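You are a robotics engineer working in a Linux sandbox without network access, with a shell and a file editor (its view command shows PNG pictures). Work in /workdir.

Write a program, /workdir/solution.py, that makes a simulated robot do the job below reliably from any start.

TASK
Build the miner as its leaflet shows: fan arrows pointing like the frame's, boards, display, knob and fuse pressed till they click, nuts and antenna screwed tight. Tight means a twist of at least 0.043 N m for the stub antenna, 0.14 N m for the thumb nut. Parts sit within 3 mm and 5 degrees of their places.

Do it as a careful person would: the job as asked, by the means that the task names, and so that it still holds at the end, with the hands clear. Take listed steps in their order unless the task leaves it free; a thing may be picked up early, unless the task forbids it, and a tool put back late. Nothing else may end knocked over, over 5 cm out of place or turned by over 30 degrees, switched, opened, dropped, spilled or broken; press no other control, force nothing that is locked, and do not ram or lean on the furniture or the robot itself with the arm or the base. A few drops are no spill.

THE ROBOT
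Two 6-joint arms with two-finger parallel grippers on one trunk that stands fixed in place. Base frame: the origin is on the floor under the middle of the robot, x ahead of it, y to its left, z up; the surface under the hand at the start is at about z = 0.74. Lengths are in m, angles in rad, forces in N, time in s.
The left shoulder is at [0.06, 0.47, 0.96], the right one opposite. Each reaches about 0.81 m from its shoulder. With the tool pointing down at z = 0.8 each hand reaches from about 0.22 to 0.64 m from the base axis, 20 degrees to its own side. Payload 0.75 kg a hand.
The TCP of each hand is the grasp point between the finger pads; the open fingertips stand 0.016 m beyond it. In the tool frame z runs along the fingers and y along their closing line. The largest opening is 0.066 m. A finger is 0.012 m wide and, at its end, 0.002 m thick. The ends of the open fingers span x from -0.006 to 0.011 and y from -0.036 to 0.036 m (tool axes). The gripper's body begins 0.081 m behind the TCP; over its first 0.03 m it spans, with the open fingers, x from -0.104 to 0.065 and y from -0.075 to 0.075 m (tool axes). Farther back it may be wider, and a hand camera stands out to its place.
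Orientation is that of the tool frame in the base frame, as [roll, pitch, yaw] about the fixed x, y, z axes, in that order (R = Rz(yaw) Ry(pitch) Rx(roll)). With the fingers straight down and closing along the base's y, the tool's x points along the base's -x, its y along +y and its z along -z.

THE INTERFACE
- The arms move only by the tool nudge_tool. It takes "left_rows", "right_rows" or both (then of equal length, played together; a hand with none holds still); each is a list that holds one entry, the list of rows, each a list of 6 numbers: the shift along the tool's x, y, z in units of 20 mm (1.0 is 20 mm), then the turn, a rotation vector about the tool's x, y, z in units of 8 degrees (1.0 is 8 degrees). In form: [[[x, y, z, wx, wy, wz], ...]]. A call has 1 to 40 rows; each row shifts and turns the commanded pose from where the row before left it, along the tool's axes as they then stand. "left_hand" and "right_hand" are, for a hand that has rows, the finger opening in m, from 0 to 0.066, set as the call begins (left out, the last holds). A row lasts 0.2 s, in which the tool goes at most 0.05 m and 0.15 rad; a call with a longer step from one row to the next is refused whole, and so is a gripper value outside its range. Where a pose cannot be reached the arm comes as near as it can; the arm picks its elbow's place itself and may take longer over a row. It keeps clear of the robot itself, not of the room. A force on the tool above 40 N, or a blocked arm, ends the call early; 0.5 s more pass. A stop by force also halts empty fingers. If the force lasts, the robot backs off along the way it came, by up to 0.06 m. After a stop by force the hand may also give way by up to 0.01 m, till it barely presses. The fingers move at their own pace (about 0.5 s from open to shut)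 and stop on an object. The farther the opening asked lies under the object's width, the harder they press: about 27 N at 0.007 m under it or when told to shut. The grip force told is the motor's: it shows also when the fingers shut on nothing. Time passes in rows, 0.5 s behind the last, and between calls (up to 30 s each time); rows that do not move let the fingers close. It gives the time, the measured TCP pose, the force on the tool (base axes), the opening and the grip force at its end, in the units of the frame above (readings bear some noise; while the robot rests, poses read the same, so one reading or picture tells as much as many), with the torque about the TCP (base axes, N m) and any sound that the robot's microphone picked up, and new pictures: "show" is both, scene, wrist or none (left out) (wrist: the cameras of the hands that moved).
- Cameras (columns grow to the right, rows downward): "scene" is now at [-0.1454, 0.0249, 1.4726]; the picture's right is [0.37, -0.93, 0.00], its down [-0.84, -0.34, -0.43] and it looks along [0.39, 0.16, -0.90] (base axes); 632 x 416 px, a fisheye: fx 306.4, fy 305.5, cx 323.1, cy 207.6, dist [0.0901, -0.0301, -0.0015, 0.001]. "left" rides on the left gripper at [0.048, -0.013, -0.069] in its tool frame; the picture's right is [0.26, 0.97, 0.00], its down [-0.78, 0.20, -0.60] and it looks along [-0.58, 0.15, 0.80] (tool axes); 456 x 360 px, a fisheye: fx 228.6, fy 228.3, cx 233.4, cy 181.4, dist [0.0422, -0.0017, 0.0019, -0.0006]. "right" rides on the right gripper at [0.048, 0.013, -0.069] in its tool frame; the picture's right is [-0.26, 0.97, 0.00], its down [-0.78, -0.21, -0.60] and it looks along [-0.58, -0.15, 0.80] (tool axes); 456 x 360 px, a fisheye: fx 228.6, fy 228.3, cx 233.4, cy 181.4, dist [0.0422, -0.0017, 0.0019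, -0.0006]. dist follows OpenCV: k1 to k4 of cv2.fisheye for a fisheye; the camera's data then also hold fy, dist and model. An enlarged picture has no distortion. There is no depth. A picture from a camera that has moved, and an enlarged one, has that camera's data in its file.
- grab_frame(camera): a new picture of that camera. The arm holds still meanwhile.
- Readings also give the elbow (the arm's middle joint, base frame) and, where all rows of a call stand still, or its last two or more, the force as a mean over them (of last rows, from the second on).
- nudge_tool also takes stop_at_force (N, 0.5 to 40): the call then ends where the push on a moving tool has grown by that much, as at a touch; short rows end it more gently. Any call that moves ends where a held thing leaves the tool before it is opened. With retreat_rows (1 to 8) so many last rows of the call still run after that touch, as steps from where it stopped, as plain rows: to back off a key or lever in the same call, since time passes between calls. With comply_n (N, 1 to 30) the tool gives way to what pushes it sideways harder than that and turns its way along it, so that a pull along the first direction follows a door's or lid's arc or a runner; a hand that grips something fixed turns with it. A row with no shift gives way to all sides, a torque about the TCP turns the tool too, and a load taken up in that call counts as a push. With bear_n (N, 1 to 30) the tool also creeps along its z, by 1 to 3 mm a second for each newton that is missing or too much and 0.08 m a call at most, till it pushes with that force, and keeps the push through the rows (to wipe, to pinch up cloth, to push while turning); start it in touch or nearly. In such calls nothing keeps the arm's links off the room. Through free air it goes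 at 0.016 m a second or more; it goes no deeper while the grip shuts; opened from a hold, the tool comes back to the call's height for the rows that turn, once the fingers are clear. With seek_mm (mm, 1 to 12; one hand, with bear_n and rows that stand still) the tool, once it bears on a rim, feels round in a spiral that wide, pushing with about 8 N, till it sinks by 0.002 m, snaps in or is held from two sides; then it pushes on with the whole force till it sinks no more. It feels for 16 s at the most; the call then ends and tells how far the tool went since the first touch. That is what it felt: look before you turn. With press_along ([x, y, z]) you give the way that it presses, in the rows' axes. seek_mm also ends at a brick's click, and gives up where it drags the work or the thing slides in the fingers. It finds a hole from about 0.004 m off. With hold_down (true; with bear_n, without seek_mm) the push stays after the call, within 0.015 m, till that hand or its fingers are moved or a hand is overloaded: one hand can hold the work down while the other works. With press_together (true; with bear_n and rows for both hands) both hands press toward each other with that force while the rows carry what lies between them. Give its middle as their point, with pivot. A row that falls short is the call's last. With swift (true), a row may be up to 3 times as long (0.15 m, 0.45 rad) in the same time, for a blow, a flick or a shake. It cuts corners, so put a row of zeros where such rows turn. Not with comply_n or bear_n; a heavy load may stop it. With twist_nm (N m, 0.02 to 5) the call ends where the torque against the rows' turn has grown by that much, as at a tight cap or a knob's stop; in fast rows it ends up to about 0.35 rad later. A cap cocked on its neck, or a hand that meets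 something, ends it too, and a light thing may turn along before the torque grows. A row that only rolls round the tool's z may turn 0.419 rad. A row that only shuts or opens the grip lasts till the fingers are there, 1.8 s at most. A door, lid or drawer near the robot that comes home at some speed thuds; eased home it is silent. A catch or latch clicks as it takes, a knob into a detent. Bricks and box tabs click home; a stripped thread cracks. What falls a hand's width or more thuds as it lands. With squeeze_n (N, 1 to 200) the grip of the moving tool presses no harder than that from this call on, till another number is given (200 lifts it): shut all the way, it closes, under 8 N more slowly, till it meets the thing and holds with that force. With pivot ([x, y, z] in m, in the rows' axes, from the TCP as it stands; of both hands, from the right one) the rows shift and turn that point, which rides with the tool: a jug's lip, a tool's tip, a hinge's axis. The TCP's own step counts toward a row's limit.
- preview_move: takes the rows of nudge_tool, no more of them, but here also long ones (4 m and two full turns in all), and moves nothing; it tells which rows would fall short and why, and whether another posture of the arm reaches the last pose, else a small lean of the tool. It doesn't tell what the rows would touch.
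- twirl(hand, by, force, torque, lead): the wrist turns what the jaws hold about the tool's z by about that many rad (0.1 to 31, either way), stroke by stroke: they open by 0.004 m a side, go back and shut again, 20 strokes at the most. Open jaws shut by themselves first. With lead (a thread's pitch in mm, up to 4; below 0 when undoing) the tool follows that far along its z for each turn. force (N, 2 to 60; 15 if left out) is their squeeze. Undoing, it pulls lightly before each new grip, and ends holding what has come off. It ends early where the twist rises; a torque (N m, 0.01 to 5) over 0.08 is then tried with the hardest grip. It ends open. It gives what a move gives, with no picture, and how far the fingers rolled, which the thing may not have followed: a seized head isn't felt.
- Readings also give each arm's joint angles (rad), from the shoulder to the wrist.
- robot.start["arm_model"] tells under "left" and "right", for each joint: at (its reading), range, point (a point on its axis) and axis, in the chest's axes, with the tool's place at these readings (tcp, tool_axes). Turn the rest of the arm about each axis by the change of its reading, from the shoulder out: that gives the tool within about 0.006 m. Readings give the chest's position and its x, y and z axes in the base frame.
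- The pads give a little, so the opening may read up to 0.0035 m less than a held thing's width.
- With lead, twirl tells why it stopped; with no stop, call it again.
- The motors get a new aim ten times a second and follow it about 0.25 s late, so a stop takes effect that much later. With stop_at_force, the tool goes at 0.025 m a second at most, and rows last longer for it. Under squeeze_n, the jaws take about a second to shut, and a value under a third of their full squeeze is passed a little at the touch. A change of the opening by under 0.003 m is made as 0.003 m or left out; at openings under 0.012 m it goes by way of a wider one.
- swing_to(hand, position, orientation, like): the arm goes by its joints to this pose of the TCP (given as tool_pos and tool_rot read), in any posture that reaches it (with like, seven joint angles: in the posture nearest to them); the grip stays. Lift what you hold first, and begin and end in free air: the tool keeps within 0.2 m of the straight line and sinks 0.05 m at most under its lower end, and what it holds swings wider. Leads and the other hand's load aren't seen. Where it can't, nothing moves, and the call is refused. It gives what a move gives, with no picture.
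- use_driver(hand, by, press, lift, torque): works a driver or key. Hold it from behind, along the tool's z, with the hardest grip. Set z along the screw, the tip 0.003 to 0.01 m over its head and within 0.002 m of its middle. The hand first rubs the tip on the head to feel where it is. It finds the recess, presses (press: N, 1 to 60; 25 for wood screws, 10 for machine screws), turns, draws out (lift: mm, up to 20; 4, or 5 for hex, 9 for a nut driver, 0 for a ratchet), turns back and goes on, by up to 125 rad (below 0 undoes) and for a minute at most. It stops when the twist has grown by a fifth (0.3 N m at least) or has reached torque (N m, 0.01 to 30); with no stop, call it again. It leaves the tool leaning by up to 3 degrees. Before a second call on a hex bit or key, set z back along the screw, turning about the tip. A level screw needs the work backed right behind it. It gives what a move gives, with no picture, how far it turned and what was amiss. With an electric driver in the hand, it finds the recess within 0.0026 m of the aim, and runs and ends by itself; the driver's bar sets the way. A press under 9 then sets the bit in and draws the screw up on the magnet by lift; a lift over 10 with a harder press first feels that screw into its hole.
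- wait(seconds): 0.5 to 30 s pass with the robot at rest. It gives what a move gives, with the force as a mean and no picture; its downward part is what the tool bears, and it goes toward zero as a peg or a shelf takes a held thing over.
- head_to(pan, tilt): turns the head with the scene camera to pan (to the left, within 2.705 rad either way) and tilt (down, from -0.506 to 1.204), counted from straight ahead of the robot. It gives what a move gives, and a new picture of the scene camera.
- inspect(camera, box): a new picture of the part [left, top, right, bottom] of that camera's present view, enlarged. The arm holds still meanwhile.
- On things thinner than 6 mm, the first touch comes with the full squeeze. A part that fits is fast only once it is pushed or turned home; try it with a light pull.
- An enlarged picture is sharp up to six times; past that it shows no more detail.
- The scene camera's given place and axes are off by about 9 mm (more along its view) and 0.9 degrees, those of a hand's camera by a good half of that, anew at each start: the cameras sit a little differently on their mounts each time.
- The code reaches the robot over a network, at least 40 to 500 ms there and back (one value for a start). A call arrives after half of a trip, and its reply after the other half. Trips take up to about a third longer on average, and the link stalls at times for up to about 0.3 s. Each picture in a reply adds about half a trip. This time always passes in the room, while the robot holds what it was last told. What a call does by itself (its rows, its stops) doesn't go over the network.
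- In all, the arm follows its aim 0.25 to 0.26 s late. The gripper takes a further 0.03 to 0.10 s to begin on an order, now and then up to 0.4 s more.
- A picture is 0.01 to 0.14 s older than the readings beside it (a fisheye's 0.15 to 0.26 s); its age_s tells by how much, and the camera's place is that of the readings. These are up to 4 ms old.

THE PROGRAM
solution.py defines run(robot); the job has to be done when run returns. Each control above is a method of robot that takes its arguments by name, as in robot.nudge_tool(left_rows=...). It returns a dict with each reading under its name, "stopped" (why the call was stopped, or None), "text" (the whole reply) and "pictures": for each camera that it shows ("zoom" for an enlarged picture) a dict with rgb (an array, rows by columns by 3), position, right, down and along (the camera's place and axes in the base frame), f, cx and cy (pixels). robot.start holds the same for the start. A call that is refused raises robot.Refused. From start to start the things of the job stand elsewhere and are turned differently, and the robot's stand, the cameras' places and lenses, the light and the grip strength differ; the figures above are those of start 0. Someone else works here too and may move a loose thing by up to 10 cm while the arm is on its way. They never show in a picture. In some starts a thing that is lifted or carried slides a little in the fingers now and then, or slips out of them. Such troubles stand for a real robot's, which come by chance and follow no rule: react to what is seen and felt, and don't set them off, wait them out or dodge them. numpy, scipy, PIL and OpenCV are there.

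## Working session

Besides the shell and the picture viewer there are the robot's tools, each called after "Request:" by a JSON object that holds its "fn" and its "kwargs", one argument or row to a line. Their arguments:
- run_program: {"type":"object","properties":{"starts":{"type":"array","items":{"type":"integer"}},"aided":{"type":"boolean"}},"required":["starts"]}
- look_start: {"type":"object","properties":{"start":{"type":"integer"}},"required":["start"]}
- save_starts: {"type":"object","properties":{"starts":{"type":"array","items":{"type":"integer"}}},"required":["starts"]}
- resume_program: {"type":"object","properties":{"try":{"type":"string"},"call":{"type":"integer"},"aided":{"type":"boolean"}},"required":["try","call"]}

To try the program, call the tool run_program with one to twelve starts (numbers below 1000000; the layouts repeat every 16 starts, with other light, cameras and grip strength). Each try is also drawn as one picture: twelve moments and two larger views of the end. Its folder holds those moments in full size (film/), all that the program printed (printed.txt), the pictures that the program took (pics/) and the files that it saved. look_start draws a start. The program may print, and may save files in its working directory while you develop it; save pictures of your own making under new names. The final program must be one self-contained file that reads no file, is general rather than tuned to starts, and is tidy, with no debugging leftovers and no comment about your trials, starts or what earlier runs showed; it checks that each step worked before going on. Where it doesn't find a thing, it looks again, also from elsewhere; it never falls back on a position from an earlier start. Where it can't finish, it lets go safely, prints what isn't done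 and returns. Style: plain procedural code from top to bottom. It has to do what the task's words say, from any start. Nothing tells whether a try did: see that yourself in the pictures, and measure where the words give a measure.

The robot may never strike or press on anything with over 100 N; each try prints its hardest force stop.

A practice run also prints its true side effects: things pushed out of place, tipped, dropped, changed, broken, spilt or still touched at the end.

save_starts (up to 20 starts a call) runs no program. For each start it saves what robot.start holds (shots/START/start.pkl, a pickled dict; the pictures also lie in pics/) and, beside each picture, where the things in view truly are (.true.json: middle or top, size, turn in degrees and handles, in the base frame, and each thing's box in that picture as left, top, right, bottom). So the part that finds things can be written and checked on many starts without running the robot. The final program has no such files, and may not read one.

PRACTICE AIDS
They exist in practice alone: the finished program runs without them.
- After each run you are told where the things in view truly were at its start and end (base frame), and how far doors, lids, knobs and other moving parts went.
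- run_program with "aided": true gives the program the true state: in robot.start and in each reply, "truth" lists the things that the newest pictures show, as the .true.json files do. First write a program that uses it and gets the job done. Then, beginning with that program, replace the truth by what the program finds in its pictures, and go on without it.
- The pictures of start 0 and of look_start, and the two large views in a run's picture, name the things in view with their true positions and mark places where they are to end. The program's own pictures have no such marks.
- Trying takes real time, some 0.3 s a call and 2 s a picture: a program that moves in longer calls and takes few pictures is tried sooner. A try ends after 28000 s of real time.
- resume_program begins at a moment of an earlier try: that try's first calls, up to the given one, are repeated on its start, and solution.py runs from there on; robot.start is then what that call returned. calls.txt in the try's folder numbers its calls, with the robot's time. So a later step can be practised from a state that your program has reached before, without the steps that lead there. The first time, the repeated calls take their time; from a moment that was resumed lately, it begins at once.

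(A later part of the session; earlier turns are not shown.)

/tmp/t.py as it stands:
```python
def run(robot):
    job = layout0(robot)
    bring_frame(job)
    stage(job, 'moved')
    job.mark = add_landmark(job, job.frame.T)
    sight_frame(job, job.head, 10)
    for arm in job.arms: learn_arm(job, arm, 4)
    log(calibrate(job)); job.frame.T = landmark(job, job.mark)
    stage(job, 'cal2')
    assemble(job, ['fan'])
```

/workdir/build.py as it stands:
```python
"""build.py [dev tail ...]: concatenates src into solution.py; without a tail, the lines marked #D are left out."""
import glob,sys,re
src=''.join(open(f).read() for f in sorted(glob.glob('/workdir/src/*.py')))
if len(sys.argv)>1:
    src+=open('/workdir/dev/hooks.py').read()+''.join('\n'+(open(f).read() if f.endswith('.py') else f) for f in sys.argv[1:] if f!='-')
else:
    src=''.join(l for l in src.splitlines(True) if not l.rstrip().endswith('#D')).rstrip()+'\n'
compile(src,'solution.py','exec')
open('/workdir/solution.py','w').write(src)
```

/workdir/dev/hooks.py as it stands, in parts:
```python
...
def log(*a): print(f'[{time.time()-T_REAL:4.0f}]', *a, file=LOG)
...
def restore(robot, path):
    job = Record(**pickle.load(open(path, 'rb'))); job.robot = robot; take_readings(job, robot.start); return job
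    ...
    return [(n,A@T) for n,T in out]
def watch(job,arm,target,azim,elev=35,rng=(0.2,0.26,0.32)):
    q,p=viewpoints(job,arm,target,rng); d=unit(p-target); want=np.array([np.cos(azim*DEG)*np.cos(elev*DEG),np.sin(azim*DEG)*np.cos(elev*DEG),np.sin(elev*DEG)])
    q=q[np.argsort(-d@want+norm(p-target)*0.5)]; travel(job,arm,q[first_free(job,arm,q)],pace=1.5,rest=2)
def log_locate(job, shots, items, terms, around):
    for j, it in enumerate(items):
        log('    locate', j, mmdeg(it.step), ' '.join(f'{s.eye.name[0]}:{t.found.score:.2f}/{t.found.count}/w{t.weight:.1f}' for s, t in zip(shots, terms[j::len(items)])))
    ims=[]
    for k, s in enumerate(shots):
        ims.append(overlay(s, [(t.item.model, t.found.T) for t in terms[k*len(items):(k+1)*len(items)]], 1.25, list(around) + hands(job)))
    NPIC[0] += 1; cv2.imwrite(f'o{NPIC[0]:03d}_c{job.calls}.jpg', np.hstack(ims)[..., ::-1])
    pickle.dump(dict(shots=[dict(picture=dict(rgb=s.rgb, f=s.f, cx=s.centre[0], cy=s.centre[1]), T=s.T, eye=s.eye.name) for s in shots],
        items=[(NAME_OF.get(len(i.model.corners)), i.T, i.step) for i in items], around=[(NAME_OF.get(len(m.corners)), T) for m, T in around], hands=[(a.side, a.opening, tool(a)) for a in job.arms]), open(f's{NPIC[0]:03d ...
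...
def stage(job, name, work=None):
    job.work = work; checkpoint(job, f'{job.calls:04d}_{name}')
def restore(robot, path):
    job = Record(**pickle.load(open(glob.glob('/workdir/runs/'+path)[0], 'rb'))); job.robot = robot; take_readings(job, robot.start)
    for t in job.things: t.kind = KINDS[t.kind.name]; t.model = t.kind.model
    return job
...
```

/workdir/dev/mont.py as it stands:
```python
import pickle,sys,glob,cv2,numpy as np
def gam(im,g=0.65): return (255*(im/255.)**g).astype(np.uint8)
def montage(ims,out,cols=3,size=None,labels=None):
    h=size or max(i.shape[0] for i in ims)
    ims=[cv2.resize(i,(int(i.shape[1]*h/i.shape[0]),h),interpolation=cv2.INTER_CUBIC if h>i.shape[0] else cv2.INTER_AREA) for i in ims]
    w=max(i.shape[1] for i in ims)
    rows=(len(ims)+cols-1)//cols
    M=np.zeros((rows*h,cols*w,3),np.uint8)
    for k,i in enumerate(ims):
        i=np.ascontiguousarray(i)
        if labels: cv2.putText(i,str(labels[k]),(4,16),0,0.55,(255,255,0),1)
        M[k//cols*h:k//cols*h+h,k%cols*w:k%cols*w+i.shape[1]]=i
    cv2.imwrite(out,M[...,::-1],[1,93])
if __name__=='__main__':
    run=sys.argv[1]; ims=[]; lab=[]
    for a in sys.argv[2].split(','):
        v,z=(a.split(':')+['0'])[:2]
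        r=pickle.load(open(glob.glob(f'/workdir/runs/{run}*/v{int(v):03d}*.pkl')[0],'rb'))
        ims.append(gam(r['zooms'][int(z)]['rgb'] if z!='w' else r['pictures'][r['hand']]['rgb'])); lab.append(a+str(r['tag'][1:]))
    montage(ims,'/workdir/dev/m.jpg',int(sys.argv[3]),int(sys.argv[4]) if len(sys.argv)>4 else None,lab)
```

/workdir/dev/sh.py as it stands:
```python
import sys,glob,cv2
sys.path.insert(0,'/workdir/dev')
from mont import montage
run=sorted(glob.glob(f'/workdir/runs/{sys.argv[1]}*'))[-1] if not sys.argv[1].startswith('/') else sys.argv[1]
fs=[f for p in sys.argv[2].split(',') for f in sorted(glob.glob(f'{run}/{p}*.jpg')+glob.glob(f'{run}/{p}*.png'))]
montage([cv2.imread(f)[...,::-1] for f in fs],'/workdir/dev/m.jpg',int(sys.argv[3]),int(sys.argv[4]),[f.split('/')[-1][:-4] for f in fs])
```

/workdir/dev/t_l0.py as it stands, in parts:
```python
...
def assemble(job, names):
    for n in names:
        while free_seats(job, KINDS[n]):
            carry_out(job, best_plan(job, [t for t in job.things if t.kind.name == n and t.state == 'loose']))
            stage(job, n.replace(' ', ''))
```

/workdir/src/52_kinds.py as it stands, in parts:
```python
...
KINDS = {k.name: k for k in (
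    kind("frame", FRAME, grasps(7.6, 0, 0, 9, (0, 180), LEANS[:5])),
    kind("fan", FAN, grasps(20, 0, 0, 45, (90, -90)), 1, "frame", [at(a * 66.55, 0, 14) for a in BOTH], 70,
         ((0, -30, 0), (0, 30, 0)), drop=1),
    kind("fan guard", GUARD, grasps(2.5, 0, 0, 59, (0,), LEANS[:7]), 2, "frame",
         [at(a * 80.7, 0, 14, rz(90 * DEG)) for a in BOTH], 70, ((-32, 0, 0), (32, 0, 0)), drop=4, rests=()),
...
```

Request:
{"fn": "resume_program", "kwargs": {
  "try": "020_start0",
  "call": 54
}}

```text
start 0: the program crashed; ended at 194 s after 11 calls; force stops 0; side effects: mn knob is still touched; picture: runs/033_start0/film.png
truly, at the start (base frame, m): miner frame middle [0.415, 0.1, 0.786], turned -90.0 degrees; case fan middle [0.554, 0.406, 0.77], turned -65.0 degrees; case fan middle [0.279, 0.442, 0.77], turned -6.0 degrees; fan guard middle [0.402, 0.287, 0.78], turned -96.0 degrees; fan guard middle [0.43, 0.285, 0.78], turned -96.0 degrees; copper bus bar middle [0.508, -0.003, 0.744], turned 111.0 degrees; copper bus bar middle [0.516, 0.052, 0.744], turned -116.0 degrees; side panel middle [0.457, 0.282, 0.784], turned -96.0 degrees; side panel middle [0.485, 0.279, 0.784], turned -96.0 degrees; top deck middle [0.47, -0.131, 0.766], turned -95.0 degrees; hash board middle [0.213, 0.251, 0.78], turned -103.0 degrees; hash board middle [0.248, 0.243, 0.78], turned -103.0 degrees; hash board middle [0.283, 0.235, 0.78], turned -103.0 degrees; thumb nut middle [0.458, -0.375, 0.746], turned -81.0 degrees; thumb nut middle [0.565, -0.134, 0.746], turned 134.0 degrees; control board middle [0.36, -0.132, 0.748], turned 22.0 degrees
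truly, at the end (base frame, m): miner frame middle [0.415, 0.1, 0.786], turned -90.0 degrees; case fan middle [0.554, 0.406, 0.77], turned -65.0 degrees; case fan middle [0.279, 0.442, 0.77], turned -6.0 degrees; fan guard middle [0.402, 0.287, 0.78], turned -96.0 degrees; fan guard middle [0.43, 0.285, 0.78], turned -96.0 degrees; copper bus bar middle [0.508, -0.003, 0.744], turned 111.0 degrees; copper bus bar middle [0.516, 0.052, 0.744], turned -116.0 degrees; side panel middle [0.457, 0.282, 0.784], turned -96.0 degrees; side panel middle [0.485, 0.279, 0.784], turned -96.0 degrees; top deck middle [0.47, -0.131, 0.766], turned -95.0 degrees; hash board middle [0.213, 0.251, 0.78], turned -103.0 degrees; hash board middle [0.248, 0.243, 0.78], turned -103.0 degrees; hash board middle [0.283, 0.235, 0.78], turned -103.0 degrees; control board middle [0.36, -0.132, 0.748], turned 22.0 degrees; speed knob middle [0.523, 0.154, 0.775], turned 121.0 degrees; fuse middle [0.254, -0.146, 0.743], turned 98.0 degrees
Traceback (most recent call last):
  File "solution.py", line 1764, in run
    bring_frame(job)
    ~~~~~~~~~~~^^^^^
  File "solution.py", line 1670, in bring_frame
    carry_out(job, ferry_plan(job, thing, resting_spots(thing.kind), lambda spots: handy(job, thing, spots), [(FRAME, place)]))
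    ~~~~~~~~~^^^^^^^^^^^^^^^^^^^^^^^^^^^^^^^^^^^^^^^^^^^^^^^^^^^^^^^^^^^^^^^^^^^^^^^^^^^^^^^^^^^^^^^^^^^^^^^^^^^^^^^^^^^^^^^^^^
  File "solution.py", line 1661, in carry_out
    set_down(job, plan.arm, plan.spot)
    ~~~~~~~~^^^^^^^^^^^^^^^^^^^^^^^^^^
  File "solution.py", line 1508, in set_down
    locate(job, arm, [s for s in shots if s], [part])
    ~~~~~~^^^^^^^^^^^^^^^^^^^^^^^^^^^^^^^^^^^^^^^^^^^
  File "solution.py", line 1013, in locate
    log_locate(job, shots, items, terms, around)  #D
    ~~~~~~~~~~^^^^^^^^^^^^^^^^^^^^^^^^^^^^^^^^^^
  File "solution.py", line 1727, in log_locate
    NPIC[0] += 1; cv2.imwrite(f'o{NPIC[0]:03d}_c{job.calls}.jpg', np.hstack(ims)[..., ::-1])
                                                                  ~~~~~~~~~^^^^^
ValueError: all the input array dimensions except for the concatenation axis must match exactly, but along dimension 0, the array at index 0 has size 570 and the array at index 1 has size 790
```

```bash
cd /workdir; sed -i 's/ims.append(overlay(s, \[(t.item.model, t.found.T) for t in terms\[k\*len(items):(k+1)\*len(items)\]\], 1.25, /ims.append(overlay(s, [(t.item.model, t.found.T) for t in terms[k*len(items):(k+1)*len(items)]], 632 \/ s.size[0], /' dev/hooks.py; cat runs/033*/log.txt; python3 build.py dev/t_l0.py /tmp/t.py; wc -l solution.py
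```

```text
[   4] work place [0.28 0.04] 90.0 37.94324211257299 stay 57.63988329501322 moving 0.0 2023
[   5] PLAN knob left grasp 0 cost 0.4 [0.53 0.15]
[   9]     locate 0 [ 0.3   0.38  0.61  0.13  0.06 -0.02] l:0.64/377/w1.0
[   9]     locate 0 [0.03 0.04 0.17 0.09 0.03 0.06] l:0.64/377/w1.0
[  10]     arrive 0 [-0.28  0.27  2.35] 0.43 [-0.13  0.03  0.3 ] [-0.2  0.2  1.4]
[  11]     arrive 1 [0.34 0.16 0.56] 0.4 [ 0.12 -0.03 -0.39] [-0.6  0.5  1.7]
[  11]   gripped knob 14.8 of 15.8 26.7 [-0.33  0.15  0.56 -0.12 -0.03 -0.39]
[  16]     locate 0 [-0.31  0.8  -0.49  0.33  0.81  0.08] l:0.70/288/w1.0 s:0.92/15/w1.0
1771 solution.py
```

Request:
{"fn": "resume_program", "kwargs": {
  "try": "020_start0",
  "call": 54
}}

```text
start 0: the program crashed; ended at 372 s after 65 calls; force stops 0; side effects: mn fan0 is still touched; picture: runs/034_start0/film.png
truly, at the start (base frame, m): miner frame middle [0.415, 0.1, 0.786], turned -90.0 degrees; case fan middle [0.554, 0.406, 0.77], turned -65.0 degrees; case fan middle [0.279, 0.442, 0.77], turned -6.0 degrees; fan guard middle [0.402, 0.287, 0.78], turned -96.0 degrees; fan guard middle [0.43, 0.285, 0.78], turned -96.0 degrees; copper bus bar middle [0.508, -0.003, 0.744], turned 111.0 degrees; copper bus bar middle [0.516, 0.052, 0.744], turned -116.0 degrees; side panel middle [0.457, 0.282, 0.784], turned -96.0 degrees; side panel middle [0.485, 0.279, 0.784], turned -96.0 degrees; top deck middle [0.47, -0.131, 0.766], turned -95.0 degrees; hash board middle [0.213, 0.251, 0.78], turned -103.0 degrees; hash board middle [0.248, 0.243, 0.78], turned -103.0 degrees; hash board middle [0.283, 0.235, 0.78], turned -103.0 degrees; thumb nut middle [0.458, -0.375, 0.746], turned -81.0 degrees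; thumb nut middle [0.565, -0.134, 0.746], turned 134.0 degrees; control board middle [0.36, -0.132, 0.748], turned 22.0 degrees
truly, at the end (base frame, m): miner frame middle [0.279, 0.041, 0.786], turned 91.0 degrees; case fan middle [0.278, 0.108, 0.865], turned 91.0 degrees; case fan middle [0.279, 0.442, 0.77], turned -6.0 degrees; fan guard middle [0.402, 0.287, 0.78], turned -96.0 degrees; fan guard middle [0.43, 0.285, 0.78], turned -96.0 degrees; copper bus bar middle [0.508, -0.003, 0.744], turned 111.0 degrees; copper bus bar middle [0.516, 0.052, 0.744], turned -116.0 degrees; side panel middle [0.457, 0.282, 0.784], turned -96.0 degrees; top deck middle [0.47, -0.131, 0.766], turned -95.0 degrees; hash board middle [0.213, 0.251, 0.78], turned -103.0 degrees; hash board middle [0.248, 0.243, 0.78], turned -103.0 degrees; hash board middle [0.283, 0.235, 0.78], turned -103.0 degrees; thumb nut middle [0.565, -0.134, 0.746], turned 134.0 degrees; control board middle [0.36, -0.132, 0.748], turned 22.0 degrees; speed knob middle [0.524, 0.153, 0.747], turned 121.0 degrees; fuse middle [0.254, -0.146, 0.743], turned 98.0 degrees
Traceback (most recent call last):
  File "solution.py", line 1771, in run
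    assemble(job, ['fan'])
    ~~~~~~~~^^^^^^^^^^^^^^
  File "solution.py", line 1759, in assemble
    carry_out(job, best_plan(job, [t for t in job.things if t.kind.name == n and t.state == 'loose']))
    ~~~~~~~~~^^^^^^^^^^^^^^^^^^^^^^^^^^^^^^^^^^^^^^^^^^^^^^^^^^^^^^^^^^^^^^^^^^^^^^^^^^^^^^^^^^^^^^^^^
  File "solution.py", line 1659, in carry_out
    fit_part(job, plan)
    ~~~~~~~~^^^^^^^^^^^
  File "solution.py", line 1633, in fit_part
    watch(job, other(job, arm), apply(raised(work.local @ work.seat, k.depth + 5), k.pins), busy)
    ~~~~~^^^^^^^^^^^^^^^^^^^^^^^^^^^^^^^^^^^^^^^^^^^^^^^^^^^^^^^^^^^^^^^^^^^^^^^^^^^^^^^^^^^^^^^^
  File "solution.py", line 1719, in watch
    q,p=viewpoints(job,arm,target,rng); d=unit(p-target); want=np.array([np.cos(azim*DEG)*np.cos(elev*DEG),np.sin(azim*DEG)*np.cos(elev*DEG),np.sin(elev*DEG)])
        ~~~~~~~~~~^^^^^^^^^^^^^^^^^^^^
  File "solution.py", line 1144, in viewpoints
    T = pose(target - (R @ (camera + away[:, None] * unit(np.array([-0.3, 0.08 * arm.side, 0.95])))[..., None])[..., 0], R)
             ~~~~~~~^~~~~~~~~~~~~~~~~~~~~~~~~~~~~~~~~~~~~~~~~~~~~~~~~~~~~~~~~~~~~~~~~~~~~~~~~~~~~~~~~~~~~~~~~~~~~~~~~~~
ValueError: operands could not be broadcast together with shapes (2,3) (972,3)
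```

```bash
cd /workdir; python3 - <<'E'
s=open('dev/hooks.py').read()
i=s.index('def watch('); j=s.index('def log_locate')
s=s[:i]+s[j:]
open('dev/hooks.py','w').write(s)
E
tail -n +9 runs/034*/log.txt; ls runs/034*/; python3 dev/sh.py 034 'o*_c' 3 480
```

```text
[  21] PLAN frame left grasp 0 cost 0.3 [0.28 0.04]
[  26]     locate 0 [ 0.08 -0.32  0.21  0.02  0.04 -0.01] l:0.74/600/w1.0
[  26]     locate 0 [-0.03  0.01  0.03  0.02 -0.    0.01] l:0.74/600/w1.0
[  28]     arrive 0 [-1.08  1.8  -1.77] 2.1 [0.16 0.29 0.  ] [-0.1  0.   2.9]
[  29]     arrive 1 [-0.95  0.97 -1.13] 1.36 [ 0.2   0.11 -0.05] [-1.2 -0.2  2.8]
[  29]     arrive 2 [-0.16 -0.47  0.18] 0.5 [0.03 0.05 0.08] [-0.7  1.5  3.9]
[  30]   gripped frame 7.0 of 7.6 27.2 [-0.48 -0.15  0.19  0.05  0.03  0.08]
[  38]     locate 0 [-0.47  0.19  0.46  0.35  0.25  0.19] l:0.69/205/w1.0 s:0.64/472/w1.0
[  42] checkpoint 0086_moved call 86
[  43] scene frame [-0.32 -0.31  0.42 -0.05  0.04  0.12] 0.71 600
[  45] left frame [-0.7   0.07  0.14  0.05 -0.12  0.05] 0.74 600
[  45]    misfit 0.6 3.2
[  48] left frame [ 0.58 -0.49 -0.18 -0.01 -0.08  0.06] 0.71 421
[  48]    misfit 1.2 3.2
[  52] left frame [ 0.27 -0.05  0.1   0.17 -0.16 -0.02] 0.71 600
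[  53]    misfit 1.1 3.3
[  55] left frame [-0.37  0.86 -0.32  0.11  0.11 -0.06] 0.71 600
[  56]    misfit 2.4 3.5
[  61] right frame [ 0.41 -0.14 -0.16 -0.07 -0.19 -0.06] 0.72 600
[  61]    misfit 1.0 3.5
[  63] right frame [-0.19 -0.38  0.33  0.04 -0.03 -0.05] 0.68 438
[  64]    misfit 1.2 3.5
[  68] right frame [ 0.5   0.16  0.12  0.09  0.05 -0.05] 0.75 600
[  68]    misfit 1.5 3.5
[  70] right frame [ 0.43 -0.32  0.04  0.11  0.05  0.06] 0.7 600
[  70]    misfit 1.8 3.5
[  73] [0.23 3.52 2.36 2.08 1.96 1.25 0.85 1.37 1.16 1.04 1.62 1.2  1.02 0.46 0.97 0.97 0.84 0.99 0.69 0.76 1.41 0.89 0.64 0.26 1.53 1.36 1.15 2.49 1.08 1.48 1.09 1.83]
[  73] checkpoint 0107_cal2 call 107
[  73] PLAN fan left grasp 0 cost 0.0 None
[  76]     locate 0 [ 0.13  0.29  0.37 -0.37  0.06 -0.  ] l:0.79/600/w1.0
[  76]     locate 0 [-0.02 -0.08  0.06 -0.07  0.03  0.  ] l:0.79/600/w1.0
[  77]     arrive 0 [ 1.38 -0.16  0.02] 1.4 [0.08 0.11 0.07] [-0.1  0.4  0.5]
[  77]     arrive 1 [-0.02 -1.7   0.88] 1.74 [-0.39 -0.08 -0.22] [-1.3  1.   1.6]
[  78]     arrive 2 [-0.35  0.25  1.07] 0.46 [ 0.18  0.04 -0.23] [-0.7 -0.5  1.6]
[  79]     arrive 3 [-1.24 -1.52 -0.73] 1.97 [-0.19  0.13  0.06] [ 0.3 -0.6  1. ]
[  79]   gripped fan 16.8 of 20 26.7 [ 1.71 -0.84 -0.73  0.12  0.19  0.06]
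calls.txt
cp_0086_moved.pkl
cp_0107_cal2.pkl
film
film.png
log.txt
o001_c57.jpg
o002_c57.jpg
o003_c65.jpg
o004_c72.jpg
o005_c72.jpg
o006_c82.jpg
o007_frame.jpg
o008_frame.jpg
o009_frame.jpg
o010_frame.jpg
o011_frame.jpg
o012_frame.jpg
o013_frame.jpg
o014_frame.jpg
o015_frame.jpg
o016_c109.jpg
o017_c109.jpg
pics
printed.txt
s001.pkl
s002.pkl
s003.pkl
s004.pkl
s005.pkl
s006.pkl
s016.pkl
s017.pkl
solution.py
```

View /workdir/dev/m.jpg

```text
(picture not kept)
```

```bash
cd /workdir
cat >> dev/hooks.py <<'E'
def guarded(f):
    def run(robot):
        try: f(robot)
        except Exception:
            import traceback; t = traceback.format_exc(); log(t); print(t[-600:])
    return run
E
cat > /tmp/t.py <<'E'
@guarded
def run(robot):
    job = restore(robot, '034*/cp_0107*')
    assemble(job, ['fan', 'fan guard', 'hash board'])
E
python3 build.py dev/t_l0.py /tmp/t.py
```

```text
(no output)
```

Request:
{"fn": "resume_program", "kwargs": {
  "try": "034_start0",
  "call": 107
}}

```text
start 0: the program ran to its end; ended at 907 s after 249 calls; force stops 1, the hardest at 41 N; side effects: none; picture: runs/035_start0/film.png
truly, at the start (base frame, m): miner frame middle [0.415, 0.1, 0.786], turned -90.0 degrees; case fan middle [0.554, 0.406, 0.77], turned -65.0 degrees; case fan middle [0.279, 0.442, 0.77], turned -6.0 degrees; fan guard middle [0.402, 0.287, 0.78], turned -96.0 degrees; fan guard middle [0.43, 0.285, 0.78], turned -96.0 degrees; copper bus bar middle [0.508, -0.003, 0.744], turned 111.0 degrees; copper bus bar middle [0.516, 0.052, 0.744], turned -116.0 degrees; side panel middle [0.457, 0.282, 0.784], turned -96.0 degrees; side panel middle [0.485, 0.279, 0.784], turned -96.0 degrees; top deck middle [0.47, -0.131, 0.766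], turned -95.0 degrees; hash board middle [0.213, 0.251, 0.78], turned -103.0 degrees; hash board middle [0.248, 0.243, 0.78], turned -103.0 degrees; hash board middle [0.283, 0.235, 0.78], turned -103.0 degrees; thumb nut middle [0.458, -0.375, 0.746], turned -81.0 degrees; thumb nut middle [0.565, -0.134, 0.746], turned 134.0 degrees; control board middle [0.36, -0.132, 0.748], turned 22.0 degrees
truly, at the end (base frame, m): miner frame middle [0.281, 0.041, 0.786], turned 91.0 degrees; case fan middle [0.279, 0.107, 0.784], turned 91.0 degrees; case fan middle [0.282, -0.025, 0.784], turned 91.0 degrees; fan guard middle [0.279, 0.122, 0.789], turned -179.0 degrees; fan guard middle [0.282, -0.039, 0.789], turned 1.0 degrees; copper bus bar middle [0.508, -0.003, 0.744], turned 111.0 degrees; copper bus bar middle [0.516, 0.052, 0.744], turned -116.0 degrees; side panel middle [0.445, 0.286, 0.784], turned -95.0 degrees; side panel middle [0.473, 0.283, 0.784], turned -95.0 degrees; top deck middle [0.47, -0.131, 0.766], turned -95.0 degrees; hash board middle [0.306, 0.042, 0.786], turned 91.0 degrees; hash board middle [0.284, 0.041, 0.786], turned 91.0 degrees; hash board middle [0.262, 0.041, 0.786], turned 91.0 degrees; thumb nut middle [0.565, -0.134, 0.746], turned 134.0 degrees; control board middle [0.36, -0.132, 0.748], turned 22.0 degrees; speed knob middle [0.524, 0.153, 0.747], turned 121.0 degrees
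```

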